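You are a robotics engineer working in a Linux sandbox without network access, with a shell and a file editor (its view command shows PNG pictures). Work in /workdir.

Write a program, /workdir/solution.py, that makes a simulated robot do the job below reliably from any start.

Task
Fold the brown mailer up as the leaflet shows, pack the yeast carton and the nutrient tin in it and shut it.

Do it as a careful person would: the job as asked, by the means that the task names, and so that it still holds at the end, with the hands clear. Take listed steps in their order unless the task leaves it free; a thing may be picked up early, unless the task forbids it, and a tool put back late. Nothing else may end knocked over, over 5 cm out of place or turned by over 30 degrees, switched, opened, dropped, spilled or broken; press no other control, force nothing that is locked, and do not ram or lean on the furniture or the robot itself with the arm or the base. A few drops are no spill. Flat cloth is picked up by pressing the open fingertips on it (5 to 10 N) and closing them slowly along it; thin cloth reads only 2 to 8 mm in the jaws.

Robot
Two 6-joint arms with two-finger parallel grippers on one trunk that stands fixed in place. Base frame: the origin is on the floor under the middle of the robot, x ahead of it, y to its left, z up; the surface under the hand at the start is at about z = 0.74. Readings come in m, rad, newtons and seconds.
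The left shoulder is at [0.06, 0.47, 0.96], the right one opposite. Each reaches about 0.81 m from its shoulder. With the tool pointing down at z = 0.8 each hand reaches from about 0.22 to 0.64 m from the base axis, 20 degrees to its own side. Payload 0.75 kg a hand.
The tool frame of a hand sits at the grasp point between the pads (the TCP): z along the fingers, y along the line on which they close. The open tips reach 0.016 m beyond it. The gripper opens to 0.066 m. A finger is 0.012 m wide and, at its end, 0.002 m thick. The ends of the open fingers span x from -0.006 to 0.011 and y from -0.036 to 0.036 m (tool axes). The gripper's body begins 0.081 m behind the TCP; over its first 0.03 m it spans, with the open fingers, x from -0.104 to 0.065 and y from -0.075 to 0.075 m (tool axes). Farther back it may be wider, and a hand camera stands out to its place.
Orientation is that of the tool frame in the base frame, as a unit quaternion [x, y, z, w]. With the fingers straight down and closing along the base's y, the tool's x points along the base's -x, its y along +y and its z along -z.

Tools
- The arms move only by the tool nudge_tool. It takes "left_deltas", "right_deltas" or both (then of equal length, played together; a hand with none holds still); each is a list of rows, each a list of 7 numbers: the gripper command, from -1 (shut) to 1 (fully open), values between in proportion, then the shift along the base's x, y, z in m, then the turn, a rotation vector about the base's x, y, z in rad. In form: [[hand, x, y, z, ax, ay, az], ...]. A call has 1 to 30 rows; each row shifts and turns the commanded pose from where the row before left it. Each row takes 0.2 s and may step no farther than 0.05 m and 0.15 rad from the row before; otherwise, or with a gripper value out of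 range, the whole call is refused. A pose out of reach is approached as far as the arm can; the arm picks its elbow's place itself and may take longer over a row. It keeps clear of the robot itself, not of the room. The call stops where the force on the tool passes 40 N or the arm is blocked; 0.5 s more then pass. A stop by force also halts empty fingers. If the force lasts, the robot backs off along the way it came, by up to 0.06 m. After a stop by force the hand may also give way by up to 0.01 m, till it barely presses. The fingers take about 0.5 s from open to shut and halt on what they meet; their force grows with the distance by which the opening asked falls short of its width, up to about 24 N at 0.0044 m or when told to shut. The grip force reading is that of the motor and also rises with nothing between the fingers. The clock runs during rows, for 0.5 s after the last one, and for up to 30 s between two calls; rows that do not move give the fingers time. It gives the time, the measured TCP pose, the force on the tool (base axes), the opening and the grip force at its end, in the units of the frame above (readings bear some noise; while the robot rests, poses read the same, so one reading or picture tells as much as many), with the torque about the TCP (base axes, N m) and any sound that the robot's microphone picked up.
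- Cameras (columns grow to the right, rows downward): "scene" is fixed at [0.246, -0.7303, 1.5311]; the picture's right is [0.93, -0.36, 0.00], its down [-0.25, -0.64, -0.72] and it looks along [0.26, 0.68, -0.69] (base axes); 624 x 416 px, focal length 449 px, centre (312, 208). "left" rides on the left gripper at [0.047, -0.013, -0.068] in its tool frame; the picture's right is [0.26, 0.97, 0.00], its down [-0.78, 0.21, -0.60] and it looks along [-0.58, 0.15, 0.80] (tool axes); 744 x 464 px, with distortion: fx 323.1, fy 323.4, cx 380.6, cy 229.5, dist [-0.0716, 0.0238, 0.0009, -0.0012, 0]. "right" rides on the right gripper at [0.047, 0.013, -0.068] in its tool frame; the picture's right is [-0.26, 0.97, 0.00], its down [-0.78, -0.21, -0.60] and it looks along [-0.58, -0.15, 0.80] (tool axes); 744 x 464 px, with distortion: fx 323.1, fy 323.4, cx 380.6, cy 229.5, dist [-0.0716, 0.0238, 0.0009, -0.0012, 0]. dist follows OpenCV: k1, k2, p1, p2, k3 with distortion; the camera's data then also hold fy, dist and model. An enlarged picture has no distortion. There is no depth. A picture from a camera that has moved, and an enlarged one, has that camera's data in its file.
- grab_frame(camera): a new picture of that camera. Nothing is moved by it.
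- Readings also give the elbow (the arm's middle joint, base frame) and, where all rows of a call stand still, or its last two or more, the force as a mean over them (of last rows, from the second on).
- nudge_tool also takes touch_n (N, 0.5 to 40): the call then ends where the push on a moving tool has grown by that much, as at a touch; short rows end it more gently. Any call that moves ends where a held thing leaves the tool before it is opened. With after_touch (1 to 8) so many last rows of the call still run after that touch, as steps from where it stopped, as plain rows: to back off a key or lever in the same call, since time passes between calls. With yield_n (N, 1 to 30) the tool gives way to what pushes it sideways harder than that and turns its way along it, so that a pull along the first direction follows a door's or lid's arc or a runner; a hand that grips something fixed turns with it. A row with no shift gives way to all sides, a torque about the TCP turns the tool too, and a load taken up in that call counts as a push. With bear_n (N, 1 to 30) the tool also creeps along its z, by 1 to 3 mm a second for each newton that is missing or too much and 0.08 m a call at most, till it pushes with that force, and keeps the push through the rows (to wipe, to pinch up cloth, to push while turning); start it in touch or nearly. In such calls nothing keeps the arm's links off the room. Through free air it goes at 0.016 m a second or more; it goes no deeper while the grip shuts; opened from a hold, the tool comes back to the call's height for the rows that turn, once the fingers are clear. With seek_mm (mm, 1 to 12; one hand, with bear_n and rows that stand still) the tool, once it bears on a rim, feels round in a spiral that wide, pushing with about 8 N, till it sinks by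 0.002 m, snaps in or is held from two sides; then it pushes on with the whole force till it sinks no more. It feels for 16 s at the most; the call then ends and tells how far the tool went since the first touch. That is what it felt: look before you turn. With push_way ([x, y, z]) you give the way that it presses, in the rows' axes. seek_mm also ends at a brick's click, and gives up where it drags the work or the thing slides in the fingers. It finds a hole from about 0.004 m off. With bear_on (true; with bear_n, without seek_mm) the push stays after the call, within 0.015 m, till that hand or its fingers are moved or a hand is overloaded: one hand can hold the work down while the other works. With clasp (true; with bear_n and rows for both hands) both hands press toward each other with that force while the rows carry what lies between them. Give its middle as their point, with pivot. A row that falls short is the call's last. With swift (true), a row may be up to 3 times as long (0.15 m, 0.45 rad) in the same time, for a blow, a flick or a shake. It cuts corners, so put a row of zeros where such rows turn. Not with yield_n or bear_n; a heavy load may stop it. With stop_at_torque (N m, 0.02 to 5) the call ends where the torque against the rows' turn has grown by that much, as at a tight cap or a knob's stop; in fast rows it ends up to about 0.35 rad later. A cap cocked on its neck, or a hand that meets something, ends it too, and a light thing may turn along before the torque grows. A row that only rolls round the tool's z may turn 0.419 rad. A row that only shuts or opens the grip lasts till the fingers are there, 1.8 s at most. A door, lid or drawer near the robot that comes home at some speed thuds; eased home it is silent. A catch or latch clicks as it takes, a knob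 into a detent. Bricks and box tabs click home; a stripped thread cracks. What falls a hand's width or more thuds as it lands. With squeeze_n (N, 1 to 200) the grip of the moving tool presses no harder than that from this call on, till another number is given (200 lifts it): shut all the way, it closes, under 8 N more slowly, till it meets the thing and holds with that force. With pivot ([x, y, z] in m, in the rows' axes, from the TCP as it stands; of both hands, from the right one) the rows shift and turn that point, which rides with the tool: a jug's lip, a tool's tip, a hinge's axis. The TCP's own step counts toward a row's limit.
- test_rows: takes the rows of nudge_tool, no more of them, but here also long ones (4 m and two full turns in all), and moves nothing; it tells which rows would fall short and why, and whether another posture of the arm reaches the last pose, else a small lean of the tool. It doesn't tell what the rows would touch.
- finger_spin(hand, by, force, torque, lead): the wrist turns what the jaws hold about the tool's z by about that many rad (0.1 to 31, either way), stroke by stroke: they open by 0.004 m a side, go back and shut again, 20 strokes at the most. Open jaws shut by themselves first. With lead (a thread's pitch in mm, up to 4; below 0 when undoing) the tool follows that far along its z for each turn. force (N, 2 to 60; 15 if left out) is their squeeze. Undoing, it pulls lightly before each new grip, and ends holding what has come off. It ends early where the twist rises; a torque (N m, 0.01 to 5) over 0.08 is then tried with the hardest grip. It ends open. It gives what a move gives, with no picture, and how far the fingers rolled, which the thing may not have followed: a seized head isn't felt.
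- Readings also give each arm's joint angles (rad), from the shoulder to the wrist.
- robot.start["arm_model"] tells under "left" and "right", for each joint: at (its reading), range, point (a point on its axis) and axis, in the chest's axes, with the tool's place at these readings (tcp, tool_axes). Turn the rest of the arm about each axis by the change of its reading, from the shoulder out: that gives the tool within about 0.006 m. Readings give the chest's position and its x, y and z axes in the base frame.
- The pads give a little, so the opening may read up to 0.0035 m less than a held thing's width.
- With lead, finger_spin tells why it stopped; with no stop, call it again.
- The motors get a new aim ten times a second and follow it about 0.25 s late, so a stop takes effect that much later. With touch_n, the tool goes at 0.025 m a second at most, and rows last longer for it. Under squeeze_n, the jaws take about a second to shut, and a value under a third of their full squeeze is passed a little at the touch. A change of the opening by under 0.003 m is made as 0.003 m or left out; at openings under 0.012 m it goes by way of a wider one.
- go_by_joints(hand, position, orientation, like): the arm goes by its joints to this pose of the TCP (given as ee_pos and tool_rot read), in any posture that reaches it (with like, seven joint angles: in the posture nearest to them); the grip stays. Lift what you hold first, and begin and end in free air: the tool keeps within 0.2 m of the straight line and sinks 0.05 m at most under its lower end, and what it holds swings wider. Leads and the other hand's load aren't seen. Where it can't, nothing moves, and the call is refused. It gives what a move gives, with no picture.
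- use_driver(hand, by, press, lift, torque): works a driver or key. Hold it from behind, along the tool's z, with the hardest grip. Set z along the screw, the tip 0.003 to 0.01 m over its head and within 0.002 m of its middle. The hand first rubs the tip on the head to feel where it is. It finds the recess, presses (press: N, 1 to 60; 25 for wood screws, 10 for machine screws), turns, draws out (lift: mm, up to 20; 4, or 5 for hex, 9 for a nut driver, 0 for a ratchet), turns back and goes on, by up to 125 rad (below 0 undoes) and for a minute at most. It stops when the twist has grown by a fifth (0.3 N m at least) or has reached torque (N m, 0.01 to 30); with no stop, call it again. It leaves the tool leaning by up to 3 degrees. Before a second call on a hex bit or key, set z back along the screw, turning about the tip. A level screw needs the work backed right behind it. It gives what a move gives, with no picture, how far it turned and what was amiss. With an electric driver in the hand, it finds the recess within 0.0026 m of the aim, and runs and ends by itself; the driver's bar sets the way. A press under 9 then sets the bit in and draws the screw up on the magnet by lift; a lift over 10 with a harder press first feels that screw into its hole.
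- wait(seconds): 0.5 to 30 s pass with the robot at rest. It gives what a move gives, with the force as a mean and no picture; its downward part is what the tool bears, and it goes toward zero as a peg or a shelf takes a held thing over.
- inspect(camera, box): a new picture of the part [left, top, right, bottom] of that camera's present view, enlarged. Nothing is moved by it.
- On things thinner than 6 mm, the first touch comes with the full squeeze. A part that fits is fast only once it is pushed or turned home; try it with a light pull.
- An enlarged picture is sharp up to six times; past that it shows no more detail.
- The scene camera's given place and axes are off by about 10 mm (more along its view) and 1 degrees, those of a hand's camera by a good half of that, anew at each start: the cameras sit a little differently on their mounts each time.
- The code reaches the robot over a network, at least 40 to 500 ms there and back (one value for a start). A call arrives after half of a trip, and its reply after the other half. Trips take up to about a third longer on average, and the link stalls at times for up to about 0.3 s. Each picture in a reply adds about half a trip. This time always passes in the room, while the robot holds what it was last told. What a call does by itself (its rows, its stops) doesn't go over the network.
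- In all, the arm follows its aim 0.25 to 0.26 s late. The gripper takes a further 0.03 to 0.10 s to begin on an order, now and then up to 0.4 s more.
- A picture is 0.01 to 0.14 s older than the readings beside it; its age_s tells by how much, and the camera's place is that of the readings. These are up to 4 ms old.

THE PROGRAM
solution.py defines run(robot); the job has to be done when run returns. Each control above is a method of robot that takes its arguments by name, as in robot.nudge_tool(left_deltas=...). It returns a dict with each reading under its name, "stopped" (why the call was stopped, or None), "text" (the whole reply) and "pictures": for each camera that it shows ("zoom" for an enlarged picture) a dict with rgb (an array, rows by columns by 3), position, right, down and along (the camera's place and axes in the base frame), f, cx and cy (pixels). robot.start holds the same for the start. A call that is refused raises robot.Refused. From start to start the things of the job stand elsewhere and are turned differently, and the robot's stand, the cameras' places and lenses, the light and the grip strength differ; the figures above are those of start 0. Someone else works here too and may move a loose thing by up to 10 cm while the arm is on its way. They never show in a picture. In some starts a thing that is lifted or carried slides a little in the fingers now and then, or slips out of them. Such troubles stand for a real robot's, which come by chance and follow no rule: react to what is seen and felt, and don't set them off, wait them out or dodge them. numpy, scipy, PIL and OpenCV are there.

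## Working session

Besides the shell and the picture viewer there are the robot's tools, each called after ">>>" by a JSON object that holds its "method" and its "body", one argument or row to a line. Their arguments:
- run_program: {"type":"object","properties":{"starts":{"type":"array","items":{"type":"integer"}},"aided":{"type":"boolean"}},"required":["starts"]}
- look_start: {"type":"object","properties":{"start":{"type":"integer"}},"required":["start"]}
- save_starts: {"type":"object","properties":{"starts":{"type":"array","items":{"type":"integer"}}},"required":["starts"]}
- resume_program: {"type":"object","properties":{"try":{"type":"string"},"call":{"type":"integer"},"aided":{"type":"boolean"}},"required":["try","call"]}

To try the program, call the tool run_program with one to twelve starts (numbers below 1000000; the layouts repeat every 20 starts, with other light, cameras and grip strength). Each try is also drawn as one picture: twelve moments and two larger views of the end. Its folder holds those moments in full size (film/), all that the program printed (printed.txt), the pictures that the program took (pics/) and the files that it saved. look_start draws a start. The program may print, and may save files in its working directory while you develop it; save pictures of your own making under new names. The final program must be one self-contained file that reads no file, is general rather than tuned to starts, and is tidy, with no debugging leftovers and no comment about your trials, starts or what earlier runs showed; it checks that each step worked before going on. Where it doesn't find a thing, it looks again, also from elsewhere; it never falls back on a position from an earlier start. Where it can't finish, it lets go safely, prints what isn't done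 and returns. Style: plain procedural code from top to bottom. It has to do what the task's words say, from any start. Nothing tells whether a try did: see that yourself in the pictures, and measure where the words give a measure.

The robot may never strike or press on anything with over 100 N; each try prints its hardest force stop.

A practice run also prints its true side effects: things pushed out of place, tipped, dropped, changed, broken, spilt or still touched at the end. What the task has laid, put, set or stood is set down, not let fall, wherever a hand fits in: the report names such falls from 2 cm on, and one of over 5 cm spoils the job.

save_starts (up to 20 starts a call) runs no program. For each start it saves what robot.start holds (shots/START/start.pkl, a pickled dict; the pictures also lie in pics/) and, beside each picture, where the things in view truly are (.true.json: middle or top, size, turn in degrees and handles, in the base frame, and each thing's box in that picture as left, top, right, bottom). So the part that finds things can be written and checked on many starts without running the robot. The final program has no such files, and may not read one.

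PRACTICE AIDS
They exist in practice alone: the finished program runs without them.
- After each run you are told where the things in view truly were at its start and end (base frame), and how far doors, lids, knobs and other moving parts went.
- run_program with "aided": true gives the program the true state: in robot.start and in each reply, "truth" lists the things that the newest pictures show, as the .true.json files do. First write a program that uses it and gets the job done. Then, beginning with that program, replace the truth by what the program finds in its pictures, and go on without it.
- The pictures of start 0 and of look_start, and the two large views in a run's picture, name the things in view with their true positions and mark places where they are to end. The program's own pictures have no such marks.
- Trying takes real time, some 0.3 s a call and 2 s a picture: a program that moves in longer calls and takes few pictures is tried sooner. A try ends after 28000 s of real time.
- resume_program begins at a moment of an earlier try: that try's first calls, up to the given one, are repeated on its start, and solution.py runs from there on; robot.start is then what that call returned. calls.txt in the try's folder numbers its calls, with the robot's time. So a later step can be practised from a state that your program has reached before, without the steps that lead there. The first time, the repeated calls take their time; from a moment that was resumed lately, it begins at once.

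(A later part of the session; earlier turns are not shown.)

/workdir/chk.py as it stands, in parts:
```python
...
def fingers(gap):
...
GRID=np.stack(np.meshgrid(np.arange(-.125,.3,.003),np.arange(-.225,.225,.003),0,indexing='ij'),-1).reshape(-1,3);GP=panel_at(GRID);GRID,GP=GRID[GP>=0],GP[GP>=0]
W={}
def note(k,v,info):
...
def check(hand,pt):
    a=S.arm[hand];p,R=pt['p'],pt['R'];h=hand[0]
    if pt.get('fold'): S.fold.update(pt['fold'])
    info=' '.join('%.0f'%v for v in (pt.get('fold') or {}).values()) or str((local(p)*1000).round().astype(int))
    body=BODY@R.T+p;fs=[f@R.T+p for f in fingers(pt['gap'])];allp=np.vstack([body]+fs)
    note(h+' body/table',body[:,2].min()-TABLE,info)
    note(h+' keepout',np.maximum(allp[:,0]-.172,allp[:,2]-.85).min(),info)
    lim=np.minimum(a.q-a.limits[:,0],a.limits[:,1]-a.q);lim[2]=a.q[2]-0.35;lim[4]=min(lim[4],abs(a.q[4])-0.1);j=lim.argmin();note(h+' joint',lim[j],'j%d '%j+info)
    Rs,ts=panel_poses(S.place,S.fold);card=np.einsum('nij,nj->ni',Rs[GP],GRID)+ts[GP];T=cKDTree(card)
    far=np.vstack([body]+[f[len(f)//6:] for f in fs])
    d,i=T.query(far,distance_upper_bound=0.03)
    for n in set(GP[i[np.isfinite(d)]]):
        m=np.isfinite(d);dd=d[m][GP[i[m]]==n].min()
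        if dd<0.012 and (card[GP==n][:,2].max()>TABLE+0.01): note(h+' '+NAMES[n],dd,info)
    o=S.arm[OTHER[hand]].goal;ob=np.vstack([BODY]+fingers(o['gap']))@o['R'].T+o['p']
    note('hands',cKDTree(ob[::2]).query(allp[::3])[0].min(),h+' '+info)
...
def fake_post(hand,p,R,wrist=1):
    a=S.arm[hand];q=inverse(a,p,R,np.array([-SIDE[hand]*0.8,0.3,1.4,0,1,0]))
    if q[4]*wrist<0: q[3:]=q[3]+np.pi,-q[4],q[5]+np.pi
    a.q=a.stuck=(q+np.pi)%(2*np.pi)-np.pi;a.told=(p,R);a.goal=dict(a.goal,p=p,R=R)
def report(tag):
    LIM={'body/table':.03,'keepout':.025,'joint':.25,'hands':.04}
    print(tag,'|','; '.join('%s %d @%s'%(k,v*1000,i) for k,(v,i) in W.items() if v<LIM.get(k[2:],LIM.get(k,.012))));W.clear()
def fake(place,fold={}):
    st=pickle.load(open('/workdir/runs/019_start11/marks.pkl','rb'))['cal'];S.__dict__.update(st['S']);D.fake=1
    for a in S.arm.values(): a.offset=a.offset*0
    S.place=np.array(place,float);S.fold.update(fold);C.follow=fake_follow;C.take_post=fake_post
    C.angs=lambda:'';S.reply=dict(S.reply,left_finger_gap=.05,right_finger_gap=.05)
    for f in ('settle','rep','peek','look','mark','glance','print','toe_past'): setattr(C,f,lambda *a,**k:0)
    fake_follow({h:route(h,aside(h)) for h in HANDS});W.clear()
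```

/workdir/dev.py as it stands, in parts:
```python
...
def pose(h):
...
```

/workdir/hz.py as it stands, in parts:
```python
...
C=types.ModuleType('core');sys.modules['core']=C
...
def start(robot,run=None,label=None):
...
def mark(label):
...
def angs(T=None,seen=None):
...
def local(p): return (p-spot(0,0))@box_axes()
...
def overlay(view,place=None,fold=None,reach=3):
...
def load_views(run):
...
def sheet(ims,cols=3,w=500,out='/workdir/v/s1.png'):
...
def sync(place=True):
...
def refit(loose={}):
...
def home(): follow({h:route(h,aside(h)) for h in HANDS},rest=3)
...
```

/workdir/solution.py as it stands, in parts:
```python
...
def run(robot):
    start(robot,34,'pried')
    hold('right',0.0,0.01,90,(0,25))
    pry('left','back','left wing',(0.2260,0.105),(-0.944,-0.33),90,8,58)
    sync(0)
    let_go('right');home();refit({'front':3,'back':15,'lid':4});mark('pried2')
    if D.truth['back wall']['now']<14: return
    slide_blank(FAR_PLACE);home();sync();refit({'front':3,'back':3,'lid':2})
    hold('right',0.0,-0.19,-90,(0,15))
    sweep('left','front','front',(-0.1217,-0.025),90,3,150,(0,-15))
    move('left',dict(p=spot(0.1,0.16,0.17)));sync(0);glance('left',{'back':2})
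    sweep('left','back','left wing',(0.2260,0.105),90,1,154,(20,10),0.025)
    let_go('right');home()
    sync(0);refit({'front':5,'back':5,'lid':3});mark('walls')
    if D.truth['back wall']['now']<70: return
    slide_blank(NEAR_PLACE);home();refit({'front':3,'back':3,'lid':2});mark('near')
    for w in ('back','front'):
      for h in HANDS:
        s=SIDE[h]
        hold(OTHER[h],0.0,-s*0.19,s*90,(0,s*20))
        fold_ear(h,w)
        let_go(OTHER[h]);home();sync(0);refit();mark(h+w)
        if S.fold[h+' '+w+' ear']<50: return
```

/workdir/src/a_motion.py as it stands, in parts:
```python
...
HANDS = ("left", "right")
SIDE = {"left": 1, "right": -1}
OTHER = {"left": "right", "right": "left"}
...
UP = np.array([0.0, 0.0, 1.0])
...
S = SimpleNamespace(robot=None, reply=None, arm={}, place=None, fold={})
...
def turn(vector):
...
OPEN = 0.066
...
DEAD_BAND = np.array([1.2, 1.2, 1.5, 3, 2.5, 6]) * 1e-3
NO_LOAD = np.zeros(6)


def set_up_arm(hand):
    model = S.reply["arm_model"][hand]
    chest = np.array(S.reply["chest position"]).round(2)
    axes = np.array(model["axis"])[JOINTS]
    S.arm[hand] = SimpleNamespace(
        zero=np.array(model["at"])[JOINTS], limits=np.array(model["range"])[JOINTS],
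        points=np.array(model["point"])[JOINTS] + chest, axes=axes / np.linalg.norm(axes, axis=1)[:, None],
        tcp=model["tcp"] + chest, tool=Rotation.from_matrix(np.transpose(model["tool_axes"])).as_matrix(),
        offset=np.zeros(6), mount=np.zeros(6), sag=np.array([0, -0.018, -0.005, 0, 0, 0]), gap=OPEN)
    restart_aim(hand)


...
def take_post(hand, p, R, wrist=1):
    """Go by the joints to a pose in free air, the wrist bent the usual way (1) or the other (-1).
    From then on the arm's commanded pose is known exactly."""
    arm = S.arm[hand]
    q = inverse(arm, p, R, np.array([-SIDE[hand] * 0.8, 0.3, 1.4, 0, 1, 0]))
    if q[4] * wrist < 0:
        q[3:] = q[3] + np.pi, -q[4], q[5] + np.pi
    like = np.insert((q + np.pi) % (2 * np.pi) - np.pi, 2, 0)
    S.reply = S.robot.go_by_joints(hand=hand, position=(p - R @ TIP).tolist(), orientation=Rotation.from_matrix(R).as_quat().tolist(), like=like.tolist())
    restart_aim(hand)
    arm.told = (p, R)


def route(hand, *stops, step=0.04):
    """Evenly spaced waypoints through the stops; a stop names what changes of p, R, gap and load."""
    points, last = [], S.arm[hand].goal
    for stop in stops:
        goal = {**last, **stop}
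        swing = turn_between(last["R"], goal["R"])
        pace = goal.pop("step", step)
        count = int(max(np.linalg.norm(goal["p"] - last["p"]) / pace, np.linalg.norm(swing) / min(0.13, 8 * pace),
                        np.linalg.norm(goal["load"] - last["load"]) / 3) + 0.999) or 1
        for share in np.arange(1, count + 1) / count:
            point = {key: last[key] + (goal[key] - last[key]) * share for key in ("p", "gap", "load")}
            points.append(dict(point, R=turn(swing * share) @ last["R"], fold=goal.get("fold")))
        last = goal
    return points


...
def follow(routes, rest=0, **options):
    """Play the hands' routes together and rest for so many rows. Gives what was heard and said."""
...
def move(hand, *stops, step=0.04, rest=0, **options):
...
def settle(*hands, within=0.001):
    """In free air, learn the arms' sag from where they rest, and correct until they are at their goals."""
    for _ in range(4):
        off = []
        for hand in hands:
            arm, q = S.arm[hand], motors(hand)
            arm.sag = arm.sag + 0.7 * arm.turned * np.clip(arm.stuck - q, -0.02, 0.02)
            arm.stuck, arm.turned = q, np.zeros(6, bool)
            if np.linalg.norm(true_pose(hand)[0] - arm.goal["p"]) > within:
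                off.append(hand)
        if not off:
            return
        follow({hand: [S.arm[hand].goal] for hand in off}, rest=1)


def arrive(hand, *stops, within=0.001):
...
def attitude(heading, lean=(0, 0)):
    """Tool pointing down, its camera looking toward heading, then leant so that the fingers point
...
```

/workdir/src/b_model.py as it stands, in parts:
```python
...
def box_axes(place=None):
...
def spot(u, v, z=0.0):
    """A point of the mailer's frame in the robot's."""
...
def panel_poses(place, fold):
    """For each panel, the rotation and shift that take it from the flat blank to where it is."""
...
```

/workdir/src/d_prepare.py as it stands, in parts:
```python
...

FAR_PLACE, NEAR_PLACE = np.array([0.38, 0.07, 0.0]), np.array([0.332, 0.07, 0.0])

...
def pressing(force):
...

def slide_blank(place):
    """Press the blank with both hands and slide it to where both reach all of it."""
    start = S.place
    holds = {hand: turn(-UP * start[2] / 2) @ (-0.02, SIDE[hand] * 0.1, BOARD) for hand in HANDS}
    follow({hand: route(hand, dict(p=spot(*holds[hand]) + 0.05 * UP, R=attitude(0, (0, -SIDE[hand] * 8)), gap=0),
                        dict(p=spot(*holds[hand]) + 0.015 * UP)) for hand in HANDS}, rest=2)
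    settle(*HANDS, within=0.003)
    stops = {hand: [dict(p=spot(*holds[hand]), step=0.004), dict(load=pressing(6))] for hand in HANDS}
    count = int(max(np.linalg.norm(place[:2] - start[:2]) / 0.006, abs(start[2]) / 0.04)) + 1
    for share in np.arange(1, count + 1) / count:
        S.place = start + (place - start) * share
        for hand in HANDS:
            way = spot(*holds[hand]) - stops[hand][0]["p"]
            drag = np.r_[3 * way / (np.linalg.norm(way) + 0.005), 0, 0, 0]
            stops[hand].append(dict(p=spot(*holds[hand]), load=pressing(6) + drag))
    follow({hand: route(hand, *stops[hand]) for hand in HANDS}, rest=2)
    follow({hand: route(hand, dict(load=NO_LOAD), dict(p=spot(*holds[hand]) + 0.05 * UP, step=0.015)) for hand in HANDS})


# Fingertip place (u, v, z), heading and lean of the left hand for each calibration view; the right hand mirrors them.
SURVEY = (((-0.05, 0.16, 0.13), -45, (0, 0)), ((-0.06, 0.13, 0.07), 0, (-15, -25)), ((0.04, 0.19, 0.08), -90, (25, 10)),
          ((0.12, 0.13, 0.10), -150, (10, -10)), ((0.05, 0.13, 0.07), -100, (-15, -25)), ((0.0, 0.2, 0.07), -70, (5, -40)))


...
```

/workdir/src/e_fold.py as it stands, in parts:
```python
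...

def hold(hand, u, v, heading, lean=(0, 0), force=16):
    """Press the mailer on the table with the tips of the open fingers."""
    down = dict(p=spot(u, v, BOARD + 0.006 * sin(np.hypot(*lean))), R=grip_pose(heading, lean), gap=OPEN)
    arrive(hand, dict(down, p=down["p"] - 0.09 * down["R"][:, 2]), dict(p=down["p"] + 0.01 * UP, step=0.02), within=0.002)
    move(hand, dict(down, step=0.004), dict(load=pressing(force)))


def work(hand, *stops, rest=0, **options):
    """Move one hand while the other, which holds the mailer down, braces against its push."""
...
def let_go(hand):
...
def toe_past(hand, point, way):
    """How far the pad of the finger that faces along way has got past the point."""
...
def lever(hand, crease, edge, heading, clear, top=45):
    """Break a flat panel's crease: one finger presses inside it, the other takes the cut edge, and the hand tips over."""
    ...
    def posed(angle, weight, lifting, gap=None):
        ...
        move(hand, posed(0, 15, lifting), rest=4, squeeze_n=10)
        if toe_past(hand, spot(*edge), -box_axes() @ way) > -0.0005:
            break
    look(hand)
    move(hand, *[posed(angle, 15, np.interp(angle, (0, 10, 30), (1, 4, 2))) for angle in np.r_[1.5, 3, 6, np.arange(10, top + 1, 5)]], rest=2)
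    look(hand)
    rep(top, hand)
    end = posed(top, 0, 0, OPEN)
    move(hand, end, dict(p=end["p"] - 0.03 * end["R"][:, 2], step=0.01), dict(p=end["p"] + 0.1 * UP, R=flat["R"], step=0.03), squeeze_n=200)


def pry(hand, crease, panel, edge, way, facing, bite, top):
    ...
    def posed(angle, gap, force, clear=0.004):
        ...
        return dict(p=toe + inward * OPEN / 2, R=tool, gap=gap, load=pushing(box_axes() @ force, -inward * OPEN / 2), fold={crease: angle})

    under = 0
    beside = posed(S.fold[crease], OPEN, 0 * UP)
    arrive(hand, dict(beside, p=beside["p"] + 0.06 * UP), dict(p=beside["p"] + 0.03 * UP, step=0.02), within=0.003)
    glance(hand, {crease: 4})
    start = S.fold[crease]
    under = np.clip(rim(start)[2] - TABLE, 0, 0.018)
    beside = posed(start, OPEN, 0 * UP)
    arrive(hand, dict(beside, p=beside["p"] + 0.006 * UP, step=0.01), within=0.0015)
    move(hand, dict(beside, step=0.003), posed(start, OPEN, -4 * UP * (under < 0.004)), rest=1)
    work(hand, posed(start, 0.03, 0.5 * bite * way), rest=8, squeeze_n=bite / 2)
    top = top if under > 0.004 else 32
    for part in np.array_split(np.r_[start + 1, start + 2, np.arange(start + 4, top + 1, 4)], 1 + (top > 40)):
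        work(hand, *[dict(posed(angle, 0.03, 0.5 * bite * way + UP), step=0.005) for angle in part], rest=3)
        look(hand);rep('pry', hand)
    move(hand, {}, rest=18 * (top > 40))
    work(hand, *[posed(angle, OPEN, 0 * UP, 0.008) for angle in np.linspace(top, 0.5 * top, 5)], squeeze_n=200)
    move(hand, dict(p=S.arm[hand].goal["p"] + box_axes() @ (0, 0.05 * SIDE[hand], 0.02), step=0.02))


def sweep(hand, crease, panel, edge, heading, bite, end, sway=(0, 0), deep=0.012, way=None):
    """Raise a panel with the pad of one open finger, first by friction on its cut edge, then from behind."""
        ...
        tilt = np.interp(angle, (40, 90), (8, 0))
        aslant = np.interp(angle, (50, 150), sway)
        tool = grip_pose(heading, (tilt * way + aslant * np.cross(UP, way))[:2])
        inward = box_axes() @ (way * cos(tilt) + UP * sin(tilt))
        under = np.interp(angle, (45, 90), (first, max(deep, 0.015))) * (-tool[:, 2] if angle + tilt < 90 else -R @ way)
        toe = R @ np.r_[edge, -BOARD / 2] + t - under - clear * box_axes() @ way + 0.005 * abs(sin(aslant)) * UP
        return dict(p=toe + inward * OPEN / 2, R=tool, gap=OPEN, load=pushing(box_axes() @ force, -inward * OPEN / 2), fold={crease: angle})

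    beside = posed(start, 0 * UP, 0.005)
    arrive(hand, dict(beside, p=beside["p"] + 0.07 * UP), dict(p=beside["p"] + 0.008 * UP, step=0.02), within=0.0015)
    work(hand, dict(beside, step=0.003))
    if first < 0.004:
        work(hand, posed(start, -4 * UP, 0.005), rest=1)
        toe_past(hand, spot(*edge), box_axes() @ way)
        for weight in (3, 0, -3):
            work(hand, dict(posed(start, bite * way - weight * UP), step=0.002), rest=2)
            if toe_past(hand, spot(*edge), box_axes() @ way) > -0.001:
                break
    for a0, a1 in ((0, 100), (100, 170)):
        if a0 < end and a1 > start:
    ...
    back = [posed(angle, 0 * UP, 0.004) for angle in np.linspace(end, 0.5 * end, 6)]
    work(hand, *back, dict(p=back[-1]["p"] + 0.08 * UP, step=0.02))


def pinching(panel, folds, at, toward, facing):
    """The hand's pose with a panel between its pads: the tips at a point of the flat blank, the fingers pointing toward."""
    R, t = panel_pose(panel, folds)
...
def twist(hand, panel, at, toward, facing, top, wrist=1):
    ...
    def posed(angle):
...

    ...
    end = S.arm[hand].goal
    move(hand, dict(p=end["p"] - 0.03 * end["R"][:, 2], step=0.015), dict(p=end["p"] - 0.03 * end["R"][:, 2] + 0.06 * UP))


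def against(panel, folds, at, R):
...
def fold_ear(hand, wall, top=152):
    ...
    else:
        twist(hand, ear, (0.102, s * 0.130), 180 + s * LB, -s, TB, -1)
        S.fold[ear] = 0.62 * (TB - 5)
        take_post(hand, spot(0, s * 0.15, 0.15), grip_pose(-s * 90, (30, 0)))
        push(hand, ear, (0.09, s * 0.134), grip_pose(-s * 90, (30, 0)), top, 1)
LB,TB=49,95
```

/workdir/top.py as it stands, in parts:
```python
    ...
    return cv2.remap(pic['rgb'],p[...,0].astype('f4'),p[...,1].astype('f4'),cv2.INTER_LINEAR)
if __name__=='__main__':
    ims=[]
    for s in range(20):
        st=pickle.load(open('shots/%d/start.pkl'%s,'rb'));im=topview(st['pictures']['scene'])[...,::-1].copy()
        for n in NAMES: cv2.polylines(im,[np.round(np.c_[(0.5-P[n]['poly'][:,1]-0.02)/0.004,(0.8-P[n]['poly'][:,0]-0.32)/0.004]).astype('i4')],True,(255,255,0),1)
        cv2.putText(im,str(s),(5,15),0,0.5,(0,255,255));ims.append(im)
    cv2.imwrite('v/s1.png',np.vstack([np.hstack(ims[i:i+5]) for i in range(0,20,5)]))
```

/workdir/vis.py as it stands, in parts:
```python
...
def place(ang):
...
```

```bash
cd /workdir && python3 - <<'E'
s=open('src/a_motion.py').read()
s=s.replace("np.array([-SIDE[hand] * 0.8, 0.3, 1.4, 0, 1, 0])","np.array([0.8, 0.3, 1.4, 0, 1, 0])")
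s=s.replace("NO_LOAD = np.zeros(6)\n","SAG = np.array([0, -18, -5, 0, 0, 0]) * 1e-3  # lag under the arm's own weight\nSAG_DOUBT = np.array([4, 16, 12, 8, 8, 6]) * 1e-3\nNO_LOAD = np.zeros(6)\n")
s=s.replace("sag=np.array([0, -0.018, -0.005, 0, 0, 0])","sag=SAG")
s=s.replace("arm.sag = arm.sag + 0.7 * arm.turned * np.clip(arm.stuck - q, -0.02, 0.02)","arm.sag = np.clip(arm.sag + 0.7 * arm.turned * (arm.stuck - q), SAG - SAG_DOUBT, SAG + SAG_DOUBT)")
open('src/a_motion.py','w').write(s)
s=open('src/e_fold.py').read()
s=s.replace('''    beside = posed(start, 0 * UP, 0.005)
    arrive(hand, dict(beside, p=beside["p"] + 0.07 * UP), dict(p=beside["p"] + 0.008 * UP, step=0.02), within=0.0015)
    work(hand, dict(beside, step=0.003))
''','''    beside = posed(start, 0 * UP, 0.005 + 0.3 * first)
    arrive(hand, backed(beside, 0.07), backed(beside, 0.008, step=0.02), within=0.002)
    work(hand, dict(beside, step=0.003), dict(posed(start, 0 * UP, 0.002), step=0.003))
''')
s=s.replace('''    if first < 0.004:
        work(hand, posed(start, -4 * UP, 0.005), rest=1)
        toe_past(hand, spot(*edge), box_axes() @ way)
        for weight in (3, 0, -3):
            work(hand, dict(posed(start, bite * way - weight * UP), step=0.002), rest=2)
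            if toe_past(hand, spot(*edge), box_axes() @ way) > -0.001:
                break
''','')
s=s.replace('''    beside = posed(start, OPEN, 0 * UP)
    arrive(hand, dict(beside, p=beside["p"] + 0.006 * UP, step=0.01), within=0.0015)
''','''    beside = posed(start, OPEN, 0 * UP)
    arrive(hand, backed(beside, 0.02 + under), backed(beside, 0.006 + under, step=0.01), within=0.0015)
''')
s=s.replace('''def hold(hand''','''def backed(pose, by, **more):
    """The pose drawn back along its fingers."""
    return dict(pose, p=pose["p"] - by * pose["R"][:, 2], **more)


def hold(hand''',1)
open('src/e_fold.py','w').write(s)
s=open('chk.py').read()
s=s.replace("np.array([-SIDE[hand]*0.8,","np.array([0.8,")
s=s.replace("def report(tag):","""def fake_arrive(hand,*stops,within=0):
    for pt in route(hand,*stops,step=0.004):
        if pt.get('fold'): S.fold.update(pt['fold'])
        Rs,ts=panel_poses(S.place,S.fold);card=np.einsum('nij,nj->ni',Rs[GP],GRID)+ts[GP]
        d,i=cKDTree(card).query(np.vstack(fingers(pt['gap']))@pt['R'].T+pt['p']);k=d.argmin()
        if d[k]<0.006: note(hand[0]+' AIR '+NAMES[GP[i[k]]],d[k]-BOARD/2,str((local(pt['p'])*1000).round().astype(int)))
    C.move(hand,*stops)
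def report(tag):""")
s=s.replace("C.follow=fake_follow;","C.follow=fake_follow;C.arrive=fake_arrive;")
open('chk.py','w').write(s)
E
cat > t5.py <<'E'
from chk import *
fake(FAR_PLACE,dict(back=23,lid=3,front=18))
C.hold('right',0.0,-0.19,-90,(0,15));report('hold')
C.sweep('left','front','front',(-0.1217,-0.025),90,3,150,(0,-15));report('front');S.fold['front']=84
C.move('left',dict(p=spot(0.1,0.16,0.17)))
C.sweep('left','back','left wing',(0.2260,0.105),90,1,154,(10,10),0.022);report('back')
E
python3 t5.py; sed -i 's/154,(20,10),0.025/154,(10,10),0.022/' solution.py; python3 - <<'E'
s=open('/workdir/solution.py').read()
a=s.index("    start(robot,34");b=s.index("    slide_blank(FAR")
s=s[:a]+"    start(robot,36,'pried2')\n"+s[b:]
open('/workdir/solution.py','w').write(s)
E
```

```text
hold | 
front | l keepout 22 @18; l joint 235 @j5 18; l front 4 @89
back | l joint -39 @j2 23; l REACH -1000 @[196.9 113.3 121.6]{'back': 23}; l left wing 1 @28; l lid 9 @79; l tuck 4 @90
```

>>> {"method": "resume_program", "body": {
  "try": "036_start0",
  "call": 144,
  "aided": true
}}

```text
start 0: the program crashed; ended at 307 s after 25 calls; force stops 0; side effects: refill right inner is still touched; picture: runs/037_start0/film.png
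truly, at the start (base frame, m): brown mailer middle [0.336, 0.055, 0.741], turned -100.0 degrees; yeast carton middle [0.536, 0.36, 0.749], turned -179.0 degrees; brown mailer inside top [0.34, 0.054, 0.743], turned -100.0 degrees; nutrient tin middle [0.466, -0.263, 0.749], turned 156.0 degrees; brown mailer left outer wall middle [0.357, 0.177, 0.741], turned to 0.0 degrees (shut 90.0, open 0.0); brown mailer left front ear middle [0.267, 0.186, 0.741], turned to -0.0 degrees (shut 90.0, open 0.0); brown mailer left wall top middle [0.363, 0.21, 0.741], turned to 0.0 degrees (shut 90.0, open 0.0); brown mailer left inner wall middle [0.369, 0.243, 0.741], turned to 0.0 degrees (shut 90.0, open 0.0); brown mailer front wall middle [0.245, 0.071, 0.741], turned to 0.0 degrees (shut 90.0, open 0.0); brown mailer left back ear middle [0.445, 0.155, 0.741], turned to 0.0 degrees (shut 90.0, open 0.0); brown mailer right outer wall middle [0.314, -0.067, 0.741], turned to 0.0 degrees (shut 90.0, open 0.0); brown mailer right front ear middle [0.226, -0.045, 0.741], turned to -0.0 degrees (shut 90.0, open 0.0); brown mailer right wall top middle [0.309, -0.101, 0.741], turned to 0.0 degrees (shut 90.0, open 0.0); brown mailer right inner wall middle [0.303, -0.134, 0.741], turned to 0.0 degrees (shut 90.0, open 0.0); brown mailer back wall middle [0.427, 0.039, 0.741], turned to -0.0 degrees (shut 90.0, open 0.0); brown mailer right back ear middle [0.405, -0.076, 0.741], turned to 0.0 degrees (shut 90.0, open 0.0)
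truly, at the end (base frame, m): brown mailer middle [0.378, 0.067, 0.742], turned -90.0 degrees; yeast carton middle [0.536, 0.36, 0.749], turned -179.0 degrees; nutrient tin middle [0.466, -0.263, 0.749], turned 156.0 degrees; brown mailer right inner wall middle [0.377, -0.124, 0.741], turned to 0.2 degrees (shut 90.0, open 0.0); brown mailer right wall top middle [0.377, -0.091, 0.741], turned to -0.2 degrees (shut 90.0, open 0.0); brown mailer right outer wall middle [0.378, -0.057, 0.742], turned to -0.0 degrees (shut 90.0, open 0.0); brown mailer right front ear middle [0.312, -0.05, 0.77], turned to -0.6 degrees (shut 90.0, open 0.0); brown mailer right back ear middle [0.466, -0.051, 0.753], turned to 0.0 degrees (shut 90.0, open 0.0); brown mailer left lid wing middle [0.551, 0.17, 0.793], turned to 1.4 degrees (shut 90.0, open 0.0); brown mailer left back ear middle [0.468, 0.184, 0.753], turned to 0.0 degrees (shut 90.0, open 0.0); brown mailer right lid wing middle [0.55, -0.039, 0.792], turned to 0.0 degrees (shut 90.0, open 0.0); brown mailer front wall middle [0.313, 0.067, 0.771], turned to 83.0 degrees (shut 90.0, open 0.0); brown mailer left wall top middle [0.38, 0.225, 0.742], turned to 0.0 degrees (shut 90.0, open 0.0); brown mailer left inner wall middle [0.38, 0.258, 0.742], turned to -0.0 degrees (shut 90.0, open 0.0); brown mailer left outer wall middle [0.379, 0.191, 0.742], turned to -0.0 degrees (shut 90.0, open 0.0); brown mailer back wall middle [0.468, 0.066, 0.754], turned to 23.1 degrees (shut 90.0, open 0.0)
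truly, parts that move: brown mailer left outer wall turns from 90 (shut) to 0 (open) degrees: 0 at the start, 0 to 0.2 on the way, -0 at the end; brown mailer left front ear turns from 90 (shut) to 0 (open) degrees: -0 at the start, -13.1 to -0 on the way, -0.6 at the end; brown mailer left wall top turns from 90 (shut) to 0 (open) degrees: 0 at the start, 0 to 0 on the way, 0 at the end; brown mailer left inner wall turns from 90 (shut) to 0 (open) degrees: 0 at the start, 0 to 0 on the way, -0 at the end; brown mailer front wall turns from 90 (shut) to 0 (open) degrees: 0 at the start, 0 to 142.5 on the way, 83 at the end; brown mailer left back ear turns from 90 (shut) to 0 (open) degrees: 0 at the start, 0 to 0 on the way, 0 at the end; brown mailer right outer wall turns from 90 (shut) to 0 (open) degrees: 0 at the start, 0 to 0 on the way, -0 at the end; brown mailer right front ear turns from 90 (shut) to 0 (open) degrees: -0 at the start, -13.1 to -0 on the way, -0.6 at the end
sync #151 B=23 F=18 Lid=4 llw=1 @376,67,0 unseen ['B', 'Lid', 'Tk', 'rlw']
fit [378.5  70.4   0.4] [17.6 23.6  2.8] 916 1.0 F=18 llw=1 @376,67,0
100 #162 l[-25 -26 46]g66/0 B=23 F=93 @378,67,0
150 #164 l[ 9 -26 30]g66/0 B=23 F=141 Lid=3 lfe=-8 rfe=-8 @378,67,0
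sync #168 B=23 F=83 Lid=3 llw=1 @378,67,0 unseen ['B', 'Lid', 'Tk', 'lfe']
glance [ 4.   0.3 -0.7] [22.7] 210 0.93 F=83 llw=1 @378,67,0
Traceback (most recent call last):
  File "solution.py", line 9, in run
    sweep('left','back','left wing',(0.2260,0.105),90,1,154,(10,10),0.022)
    ~~~~~^^^^^^^^^^^^^^^^^^^^^^^^^^^^^^^^^^^^^^^^^^^^^^^^^^^^^^^^^^^^^^^^^
  File "/workdir/src/e_fold.py", line 151, in sweep
    arrive(hand, backed(beside, 0.07), backed(beside, 0.008, step=0.02), within=0.002)
    ~~~~~~^^^^^^^^^^^^^^^^^^^^^^^^^^^^^^^^^^^^^^^^^^^^^^^^^^^^^^^^^^^^^^^^^^^^^^^^^^^^
  File "/workdir/src/a_motion.py", line 199, in arrive
    move(hand, *stops, rest=2)
    ~~~~^^^^^^^^^^^^^^^^^^^^^^
  File "/workdir/src/a_motion.py", line 180, in move
    return follow({hand: route(hand, *stops, step=step)}, rest, **options)
  File "/workdir/src/a_motion.py", line 163, in follow
    rows = {hand: rows_for(hand, points) for hand, points in routes.items()}
                  ~~~~~~~~^^^^^^^^^^^^^^
  File "/workdir/src/a_motion.py", line 144, in rows_for
    arm.q = inverse(arm, point["p"], point["R"], arm.q + arm.offset) - arm.offset
            ~~~~~~~^^^^^^^^^^^^^^^^^^^^^^^^^^^^^^^^^^^^^^^^^^^^^^^^^
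  File "/workdir/src/a_motion.py", line 87, in inverse
    raise Unfinished("a pose lies out of the arm's reach")
core.Unfinished: a pose lies out of the arm's reach
```

```bash
cd /workdir && cat > t5.py <<'E'
from chk import *
for pl in ((0.38,0.11,0),(0.375,0.13,0),(0.38,0.11,0.15)):
    fake(pl,dict(back=23,lid=3,front=0))
    C.lever('left','front',(-0.1217,0.06),-90,0.0025);report('lever');S.fold['front']=18
    C.hold('right',0.0,-0.19,-90,(0,15));report('hold')
    C.sweep('left','front','front',(-0.1217,-0.025),90,3,150,(0,-15));report('front');S.fold['front']=84
    C.move('left',dict(p=spot(0.1,0.16,0.17)))
    C.sweep('left','back','left wing',(0.2260,0.105),90,1,154,(18,10),0.02);report('back')
E
python3 t5.py; python3 - <<'E'
from hz import *
import json
for k in range(20):
    T=json.load(open('shots/%d/pics/000_scene.true.json'%k))
    T=T if isinstance(T,list) else T.get('things',T)
    o={t['name']:t for t in T}
    print(k,*['%s %s %s'%(n[:6],(np.array(o[n]['centre'][:2])*1000).round().astype(int),o[n].get('yaw')) for n in ('brown mailer','yeast carton','nutrient tin') if n in o])
E
```

```text
lever | 
hold | 
front | l keepout 22 @18; l front 4 @89
back | l joint 248 @j1 23; l left wing 0 @59; l lid 11 @33
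lever | 
hold | 
front | l keepout 17 @18; l front 4 @89
back | l left wing 0 @59; l lid 11 @33
lever | 
hold | 
front | l keepout 24 @18; l joint 102 @j5 18; l front 4 @89
back | l left wing 0 @59; l lid 11 @33
0 brown  [336  55] -100.0 yeast  [536 360] -179.0 nutrie [ 466 -263] 156.0
1 brown  [279 -92] -114.0 yeast  [313 242] 77.0 nutrie [ 228 -406] 31.0
2 brown  [333 -48] -52.0 yeast  [574 276] -111.0 nutrie [ 333 -323] 21.0
3 brown  [274 115] -101.0 yeast  [348 427] 105.0 nutrie [ 296 -227] -146.0
4 brown  [342   4] -65.0 yeast  [375 361] -29.0 nutrie [ 360 -313] 98.0
5 brown  [332  95] -88.0 yeast  [532 331] -99.0 nutrie [ 427 -234] 111.0
6 brown  [327 -86] -90.0 yeast  [403 198] 10.0 nutrie [ 498 -334] -38.0
7 brown  [268  21] -63.0 yeast  [405 316] 141.0 nutrie [ 317 -276] 7.0
8 brown  [305 -81] -76.0 yeast  [403 320] -151.0 nutrie [ 398 -376] -137.0
9 brown  [287  46] -92.0 yeast  [367 333] -162.0 nutrie [ 390 -392] 67.0
10 brown  [269   1] -89.0 yeast  [428 313] -61.0 nutrie [ 350 -369] -141.0
11 brown  [368  81] -47.0 yeast  [334 341] -50.0 nutrie [ 303 -418] 170.0
12 brown  [354 100] -75.0 yeast  [458 348] -28.0 nutrie [ 407 -218] 122.0
13 brown  [277 -53] -82.0 yeast  [363 313] 116.0 nutrie [ 371 -415] -22.0
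14 brown  [334 -14] -128.0 yeast  [358 333] -114.0 nutrie [ 465 -308] -55.0
15 brown  [300  35] -92.0 yeast  [483 268] -31.0 nutrie [ 393 -273] 162.0
16 brown  [328 -85] -74.0 yeast  [287 336] -42.0 nutrie [ 215 -342] -116.0
17 brown  [288  29] -72.0 yeast  [343 436] 56.0 nutrie [ 469 -165] -50.0
18 brown  [313 -33] -60.0 yeast  [396 275] 107.0 nutrie [ 278 -319] -65.0
19 brown  [284 -24] -83.0 yeast  [320 316] -159.0 nutrie [ 445 -204] 13.0
```

```bash
cd /workdir && sed -i 's/np.array(\[0.38, 0.07, 0.0\])/np.array([0.383, 0.125, 0.0])/' src/d_prepare.py && sed -i 's/154,(10,10),0.022/154,(18,10),0.02/' solution.py && cat solution.py
```

```text
import sys,re; sys.path.insert(0,'/workdir')
from hz import *
def run(robot):
    start(robot,36,'pried2')
    slide_blank(FAR_PLACE);home();sync();refit({'front':3,'back':3,'lid':2})
    hold('right',0.0,-0.19,-90,(0,15))
    sweep('left','front','front',(-0.1217,-0.025),90,3,150,(0,-15))
    move('left',dict(p=spot(0.1,0.16,0.17)));sync(0);glance('left',{'back':2})
    sweep('left','back','left wing',(0.2260,0.105),90,1,154,(18,10),0.02)
    let_go('right');home()
    sync(0);refit({'front':5,'back':5,'lid':3});mark('walls')
    if D.truth['back wall']['now']<70: return
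    slide_blank(NEAR_PLACE);home();refit({'front':3,'back':3,'lid':2});mark('near')
    for w in ('back','front'):
      for h in HANDS:
        s=SIDE[h]
        hold(OTHER[h],0.0,-s*0.19,s*90,(0,s*20))
        fold_ear(h,w)
        let_go(OTHER[h]);home();sync(0);refit();mark(h+w)
        if S.fold[h+' '+w+' ear']<50: return
```

>>> {"method": "resume_program", "body": {
  "try": "036_start0",
  "call": 144,
  "aided": true
}}

```text
start 0: the program ran to its end; ended at 417 s after 80 calls; force stops 0; side effects: none; picture: runs/038_start0/film.png
truly, at the start (base frame, m): brown mailer middle [0.336, 0.055, 0.741], turned -100.0 degrees; yeast carton middle [0.536, 0.36, 0.749], turned -179.0 degrees; brown mailer inside top [0.34, 0.054, 0.743], turned -100.0 degrees; nutrient tin middle [0.466, -0.263, 0.749], turned 156.0 degrees; brown mailer left outer wall middle [0.357, 0.177, 0.741], turned to 0.0 degrees (shut 90.0, open 0.0); brown mailer left front ear middle [0.267, 0.186, 0.741], turned to -0.0 degrees (shut 90.0, open 0.0); brown mailer left wall top middle [0.363, 0.21, 0.741], turned to 0.0 degrees (shut 90.0, open 0.0); brown mailer left inner wall middle [0.369, 0.243, 0.741], turned to 0.0 degrees (shut 90.0, open 0.0); brown mailer front wall middle [0.245, 0.071, 0.741], turned to 0.0 degrees (shut 90.0, open 0.0); brown mailer left back ear middle [0.445, 0.155, 0.741], turned to 0.0 degrees (shut 90.0, open 0.0); brown mailer right outer wall middle [0.314, -0.067, 0.741], turned to 0.0 degrees (shut 90.0, open 0.0); brown mailer right front ear middle [0.226, -0.045, 0.741], turned to -0.0 degrees (shut 90.0, open 0.0); brown mailer right wall top middle [0.309, -0.101, 0.741], turned to 0.0 degrees (shut 90.0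, open 0.0); brown mailer right inner wall middle [0.303, -0.134, 0.741], turned to 0.0 degrees (shut 90.0, open 0.0); brown mailer back wall middle [0.427, 0.039, 0.741], turned to -0.0 degrees (shut 90.0, open 0.0); brown mailer right back ear middle [0.405, -0.076, 0.741], turned to 0.0 degrees (shut 90.0, open 0.0)
truly, at the end (base frame, m): brown mailer middle [0.338, 0.072, 0.741], turned -91.0 degrees; yeast carton middle [0.536, 0.36, 0.749], turned -179.0 degrees; brown mailer inside top [0.342, 0.072, 0.743], turned -91.0 degrees; nutrient tin middle [0.466, -0.263, 0.749], turned 156.0 degrees; brown mailer left front ear middle [0.274, 0.19, 0.77], turned to -3.0 degrees (shut 90.0, open 0.0); brown mailer left inner wall middle [0.343, 0.263, 0.742], turned to -0.0 degrees (shut 90.0, open 0.0); brown mailer left lid wing middle [0.423, 0.174, 0.851], turned to 1.3 degrees (shut 90.0, open 0.0); brown mailer right inner wall middle [0.334, -0.119, 0.742], turned to 0.0 degrees (shut 90.0, open 0.0); brown mailer left wall top middle [0.342, 0.229, 0.742], turned to 0.0 degrees (shut 90.0, open 0.0); brown mailer right front ear middle [0.269, -0.044, 0.77], turned to -3.0 degrees (shut 90.0, open 0.0); brown mailer right lid wing middle [0.418, -0.035, 0.851], turned to 1.5 degrees (shut 90.0, open 0.0); brown mailer right wall top middle [0.335, -0.086, 0.742], turned to -0.0 degrees (shut 90.0, open 0.0); brown mailer left outer wall middle [0.341, 0.196, 0.742], turned to 0.0 degrees (shut 90.0, open 0.0); brown mailer right outer wall middle [0.335, -0.052, 0.742], turned to 0.0 degrees (shut 90.0, open 0.0); brown mailer left back ear middle [0.42, 0.187, 0.765], turned to -1.5 degrees (shut 90.0, open 0.0); brown mailer tuck flap middle [0.402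, 0.07, 0.935], turned to -0.0 degrees (shut 90.0, open 0.0)
truly, parts that move: brown mailer left outer wall turns from 90 (shut) to 0 (open) degrees: 0 at the start, 0 to 2 on the way, 0 at the end; brown mailer left front ear turns from 90 (shut) to 0 (open) degrees: -0 at the start, -15.9 to -0 on the way, -3 at the end; brown mailer left wall top turns from 90 (shut) to 0 (open) degrees: 0 at the start, 0 to 0 on the way, 0 at the end; brown mailer left inner wall turns from 90 (shut) to 0 (open) degrees: 0 at the start, 0 to 0 on the way, -0 at the end; brown mailer front wall turns from 90 (shut) to 0 (open) degrees: 0 at the start, 0 to 143.6 on the way, 82.5 at the end; brown mailer left back ear turns from 90 (shut) to 0 (open) degrees: 0 at the start, -1.5 to 0 on the way, -1.5 at the end; brown mailer right outer wall turns from 90 (shut) to 0 (open) degrees: 0 at the start, -0.1 to 1.5 on the way, 0 at the end; brown mailer right front ear turns from 90 (shut) to 0 (open) degrees: -0 at the start, -15.9 to -0 on the way, -3 at the end
sync #150 B=23 F=18 Lid=4 llw=1 @376,117,1 unseen ['B', 'Lid', 'Tk', 'rlw']
fit [378.8 119.3   0.7] [17.4 23.5  2.8] 848 1.0 F=18 llw=1 @376,117,1
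100 #162 l[-25 -26 46]g66/0 B=23 F=93 @378,117,0
150 #164 l[ 9 -27 31]g66/0 B=23 F=141 Lid=3 lfe=-8 rfe=-8 @378,117,0
sync #168 B=23 F=84 Lid=3 lfe=-3 llw=1 rfe=-3 @378,117,0 unseen ['B', 'Lid', 'Tk', 'lfe']
glance [ 3.6  0.7 -0.5] [22.8] 205 0.93 F=84 llw=1 rfe=-3 @378,117,0
100 #177 l[ 3 103 150]g66/0 Lid=11 lfe=-3 llw=3 rfe=-3 @378,117,0
154 #179 l[-98 101 68]g66/0 F=84 Lid=22 llw=8 rbe=-4 rfe=-3 @378,117,0
sync #184 B=80 F=84 Lid=10 lfe=-3 llw=2 rfe=-3 @378,116,0 unseen ['B', 'lfe', 'rbe', 'row']
fit [380.5 119.4   0.1] [85.5 79.7  8. ] 591 0.85 F=84 Lid=10 lfe=-3 llw=2 rfe=-3 @378,116,0
MARK walls #186 t=341
fit [341.8  75.5  -1.3] [85.5 90.9 11.4] 339 0.54 lfe=-3 llw=2 rfe=-3 rlw=2 @339,73,-1
MARK near #194 t=358
glance [-1.   0.5 -0.2] [90.7 -4.1] 58 0.43 lfe=-3 llw=2 rfe=-3 rlw=2 @339,73,-1
44.96521739130435 #205 l[ 34 120 42]g0/19 B=62 lbe=-2 llw=2 rfe=-3 rlw=2 @339,73,-1
95.0 #207 l[21 88 40]g0/19 B=62 Lid=48 lbe=-2 llw=2 rfe=-3 @339,73,-1
glance [0.4 0.4 0. ] [90.8 54.6] 56 0.9 Lid=48 lbe=-2 lfe=-3 llw=2 rfe=-3 @339,73,-1
152 #218 l[35 56 28]g0/17 B=55 F=82 Lid=48 lbe=-2 llw=1 rfe=-3 @339,73,-1
sync #222 B=55 F=82 Lid=48 lbe=-2 lfe=-3 llw=1 rfe=-3 rlw=2 @338,72,-1 unseen ['F', 'B', 'Lid', 'lfe']
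fit [341.2  74.4  -1.4] [] 505 0.76 lbe=-2 lfe=-3 llw=1 rfe=-3 rlw=2 @338,72,-1
MARK leftback #224 t=416
```

```bash
cd /workdir && python3 - <<'E'
from hz import *
ims=[]
for n,v,T,seen in load_views(38):
    if n in (185,186,193,194,198,199,205,207):
        print(n,v.camera,angs(T,seen));ims.append(overlay(v))
f=sorted(glob.glob('runs/038_start0/film/*.png'));print([x[-10:] for x in f])
ims+=[cv2.imread(x) for x in f[6:8]]
sheet(ims[:9],3,500)
E
```

```text
185 left F=84 Lid=10 lfe=-3 llw=2 rfe=-3 @378,116,0
186 right F=84 Lid=10 lfe=-3 llw=2 rfe=-3 @378,116,0
193 left lfe=-3 llw=2 rfe=-3 rlw=2 @339,73,-1
194 right lfe=-3 llw=2 rfe=-3 rlw=2 @339,73,-1
205 left B=62 lbe=-2 llw=2 rfe=-3 rlw=2 @339,73,-1
207 left B=62 Lid=48 lbe=-2 llw=2 rfe=-3 @339,73,-1
['0_252s.png', '1_266s.png', '2_267s.png', '3_287s.png', '4_303s.png', '5_308s.png', '6_342s.png', '7_362s.png', '8_383s.png', '9_406s.png', '0_417s.png', '1_417s.png']
```

View /workdir/v/s1.png

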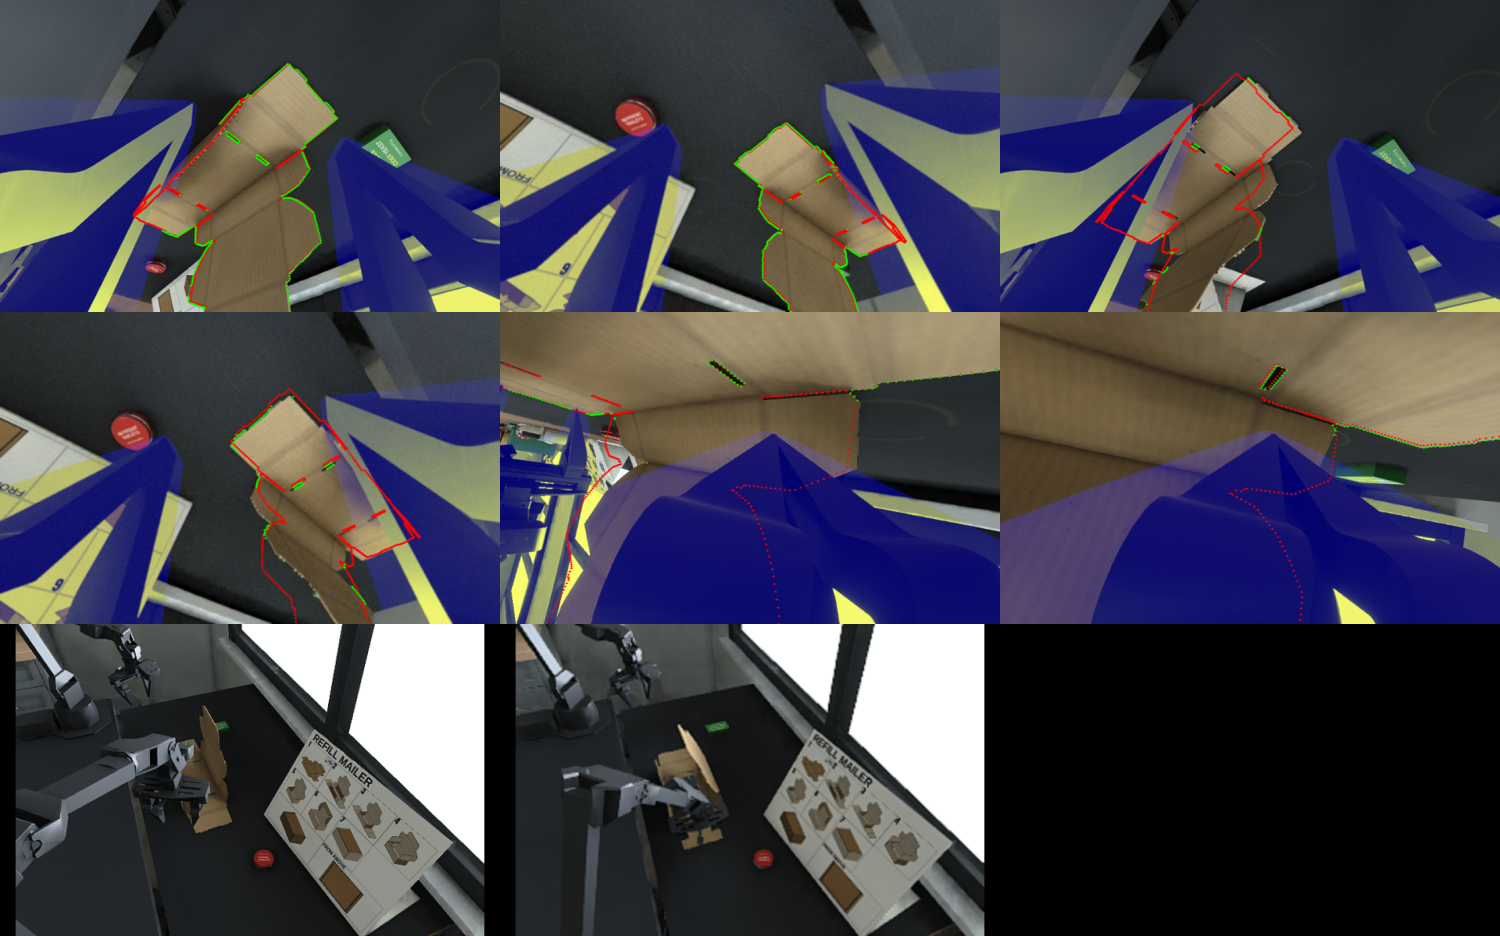

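```bash
cd /workdir && python3 - <<'E'
s=open('src/d_prepare.py').read()
a=s.index("def slide_blank");b=s.index("# Fingertip place")
s=s[:a]+'''def slide_blank(place):
    """Press the blank with both hands and slide it to where both reach what comes next."""
    start, flat = S.place, max(S.fold.values()) < 30
    if flat:
        holds = {hand: turn(-UP * start[2] / 2) @ (-0.02, s * 0.1, BOARD) for hand, s in SIDE.items()}
    else:
        holds = {hand: (0, s * 0.18, BOARD) for hand, s in SIDE.items()}
    follow({hand: route(hand, dict(p=spot(*holds[hand]) + 0.07 * UP, R=attitude(0 if flat else -s * 90, (0, -s * 8)), gap=0),
                        dict(p=spot(*holds[hand]) + 0.015 * UP)) for hand, s in SIDE.items()}, rest=2)
    settle(*HANDS, within=0.003)
    stops = {hand: [dict(p=spot(*holds[hand]), step=0.004), dict(load=pressing(6))] for hand in HANDS}
    count = int(max(np.linalg.norm(place[:2] - start[:2]) / 0.006, abs(start[2]) / 0.04)) + 1
    for share in np.arange(1, count + 1) / count:
        S.place = start + (place - start) * share
        for hand in HANDS:
            way = spot(*holds[hand]) - stops[hand][0]["p"]
            drag = np.r_[3 * way / (np.linalg.norm(way) + 0.005), 0, 0, 0]
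            stops[hand].append(dict(p=spot(*holds[hand]), load=pressing(6) + drag, place=S.place))
    follow({hand: route(hand, *stops[hand]) for hand in HANDS}, rest=2)
    follow({hand: route(hand, dict(load=NO_LOAD), dict(p=spot(*holds[hand]) + 0.07 * UP, step=0.015)) for hand in HANDS})


'''+s[b:]
open('src/d_prepare.py','w').write(s)
s=open('src/a_motion.py').read()
s=s.replace('fold=goal.get("fold"))','fold=goal.get("fold"), place=goal.get("place"))')
open('src/a_motion.py','w').write(s)
s=open('src/e_fold.py').read()
s=s.replace('''def backed(pose''','''def sprung(top):
    """The fold at which a crease rests after it has been held at top."""
    return 0.62 * (top - 5.5)


def backed(pose''')
s=s.replace('''dict(p=end["p"] + 0.1 * UP, R=flat["R"], step=0.03), squeeze_n=200)
''','''dict(p=end["p"] + 0.1 * UP, R=flat["R"], step=0.03), squeeze_n=200)
    S.fold[crease] = 18
''')
s=s.replace('''(0, 0.05 * SIDE[hand], 0.02), step=0.02))
''','''(0, 0.05 * SIDE[hand], 0.02), step=0.02))
    S.fold[crease] = 8 if top < 40 else 24
''')
s=s.replace('''    work(hand, *back, dict(p=back[-1]["p"] + 0.08 * UP, step=0.02))


def pinching''','''    work(hand, *back, dict(p=back[-1]["p"] + 0.08 * UP, step=0.02))
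    S.fold[crease] = sprung(end - 10)


def pinching''')
s=s.replace('''dict(p=end["p"] - 0.03 * end["R"][:, 2] + 0.06 * UP))
''','''dict(p=end["p"] - 0.03 * end["R"][:, 2] + 0.06 * UP))
    S.fold[panel] = sprung(top)
''')
s=s.replace('''    work(hand, *back, dict(p=back[-1]["p"] + 0.08 * UP, step=0.02))


def fold_ear''','''    work(hand, *back, dict(p=back[-1]["p"] + 0.08 * UP, step=0.02))
    S.fold[panel] = sprung(top)


def fold_ear''')
s=s.replace("        S.fold[ear] = 0.62 * (TB - 5)\n","")
open('src/e_fold.py','w').write(s)
s=open('chk.py').read()
s=s.replace("    if pt.get('fold'): S.fold.update(pt['fold'])\n    info","    if pt.get('fold'): S.fold.update(pt['fold']);shown=pt['fold'];pt['fold']=None\n    else: shown=None\n    if pt.get('place') is not None: S.place=pt['place'];pt['place']=None\n    info")
s=s.replace("for v in (pt.get('fold') or {}).values())","for v in (shown or {}).values())")
s=s.replace("def fake(place,fold={}):\n    st=pickle.load(open('/workdir/runs/019_start11/marks.pkl','rb'))['cal']","def fake(place,fold={},run=19,label='cal'):\n    st=pickle.load(open(glob.glob('/workdir/runs/%03d*/marks.pkl'%run)[0],'rb'))[label]")
s=s.replace("S.place=np.array(place,float);","S.place=S.place if place is None else np.array(place,float);")
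s+='''
if __name__=='__main__':
    import hz
    hz.start=lambda robot,run=19,label='cal':fake(None,{},run,label)
    hz.refit=hz.sync=hz.peek=hz.rep=hz.look=hz.glance=lambda *a,**k:1
    hz.mark=hz.tell=report
    hz.follow=fake_follow;hz.take_post=fake_post;hz.arrive=fake_arrive;hz.settle=lambda *a,**k:0
    for k in ('hold','lever','pry','sweep','twist','push','slide_blank','roll','raise_side','carry'):
        if hasattr(C,k):
            def wrap(f,k):
                def g(*a,**kw):
                    report('  before') if W else 0;r=f(*a,**kw);report(k+' '+' '.join(x for x in a if isinstance(x,str)));return r
                return g
            setattr(C,k,wrap(getattr(C,k),k));setattr(hz,k,getattr(C,k))
    import solution;solution.run(None)
'''
s=s.replace("    print(tag,'|','; '.join('%s %d @%s'%(k,v*1000,i) for k,(v,i) in W.items() if v<LIM.get(k[2:],LIM.get(k,.012))));W.clear()","    t='; '.join('%s %d @%s'%(k,v*1000,i) for k,(v,i) in W.items() if v<LIM.get(k[2:],LIM.get(k,.012)));W.clear()\n    if t: print(tag,'|',t)")
open('chk.py','w').write(s)
E
cat > solution.py <<'E'
import sys,re; sys.path.insert(0,'/workdir')
from hz import *
def run(robot):
    start(robot,38,'walls')
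    slide_blank(NEAR_PLACE);home();refit({'front':3,'back':3,'lid':2});mark('near')
    for w in ('back','front'):
      for h in HANDS:
        s=SIDE[h]
        hold(OTHER[h],0.0,-s*0.19,s*90,(0,s*20))
        fold_ear(h,w)
        let_go(OTHER[h]);home();sync(0);refit();mark(h+w)
        if S.fold[h+' '+w+' ear']<50: return
E
time python3 chk.py
```

```text
slide_blank  | r right back ear 7 @[  49 -131    3]; r lid 6 @[  49 -131    3]; r right wing 0 @[  49 -131    3]; r tuck 11 @[  49 -131   10]; l left wing 11 @[ 48 229   3]
twist left left back ear | l joint -57 @j4 [ 25 125 102]; l left back ear 4 @74
push left left back ear | l left back ear 1 @81
twist right right back ear | r joint -40 @j4 45; r right back ear 4 @3; r REACH -1000 @[  41.1 -116.2   47.7]{'right back ear': np.float64(49.13478260869565)}
push right right back ear | r right back ear 1 @81
twist left left front ear | l keepout 14 @-3; l left front ear 0 @91; l front 2 @152
twist right right front ear | r keepout 14 @-3; r joint 181 @j5 -3; r right front ear 0 @99; r front 2 @152
real	0m9.573s
user	0m9.703s
sys	0m0.044s
```

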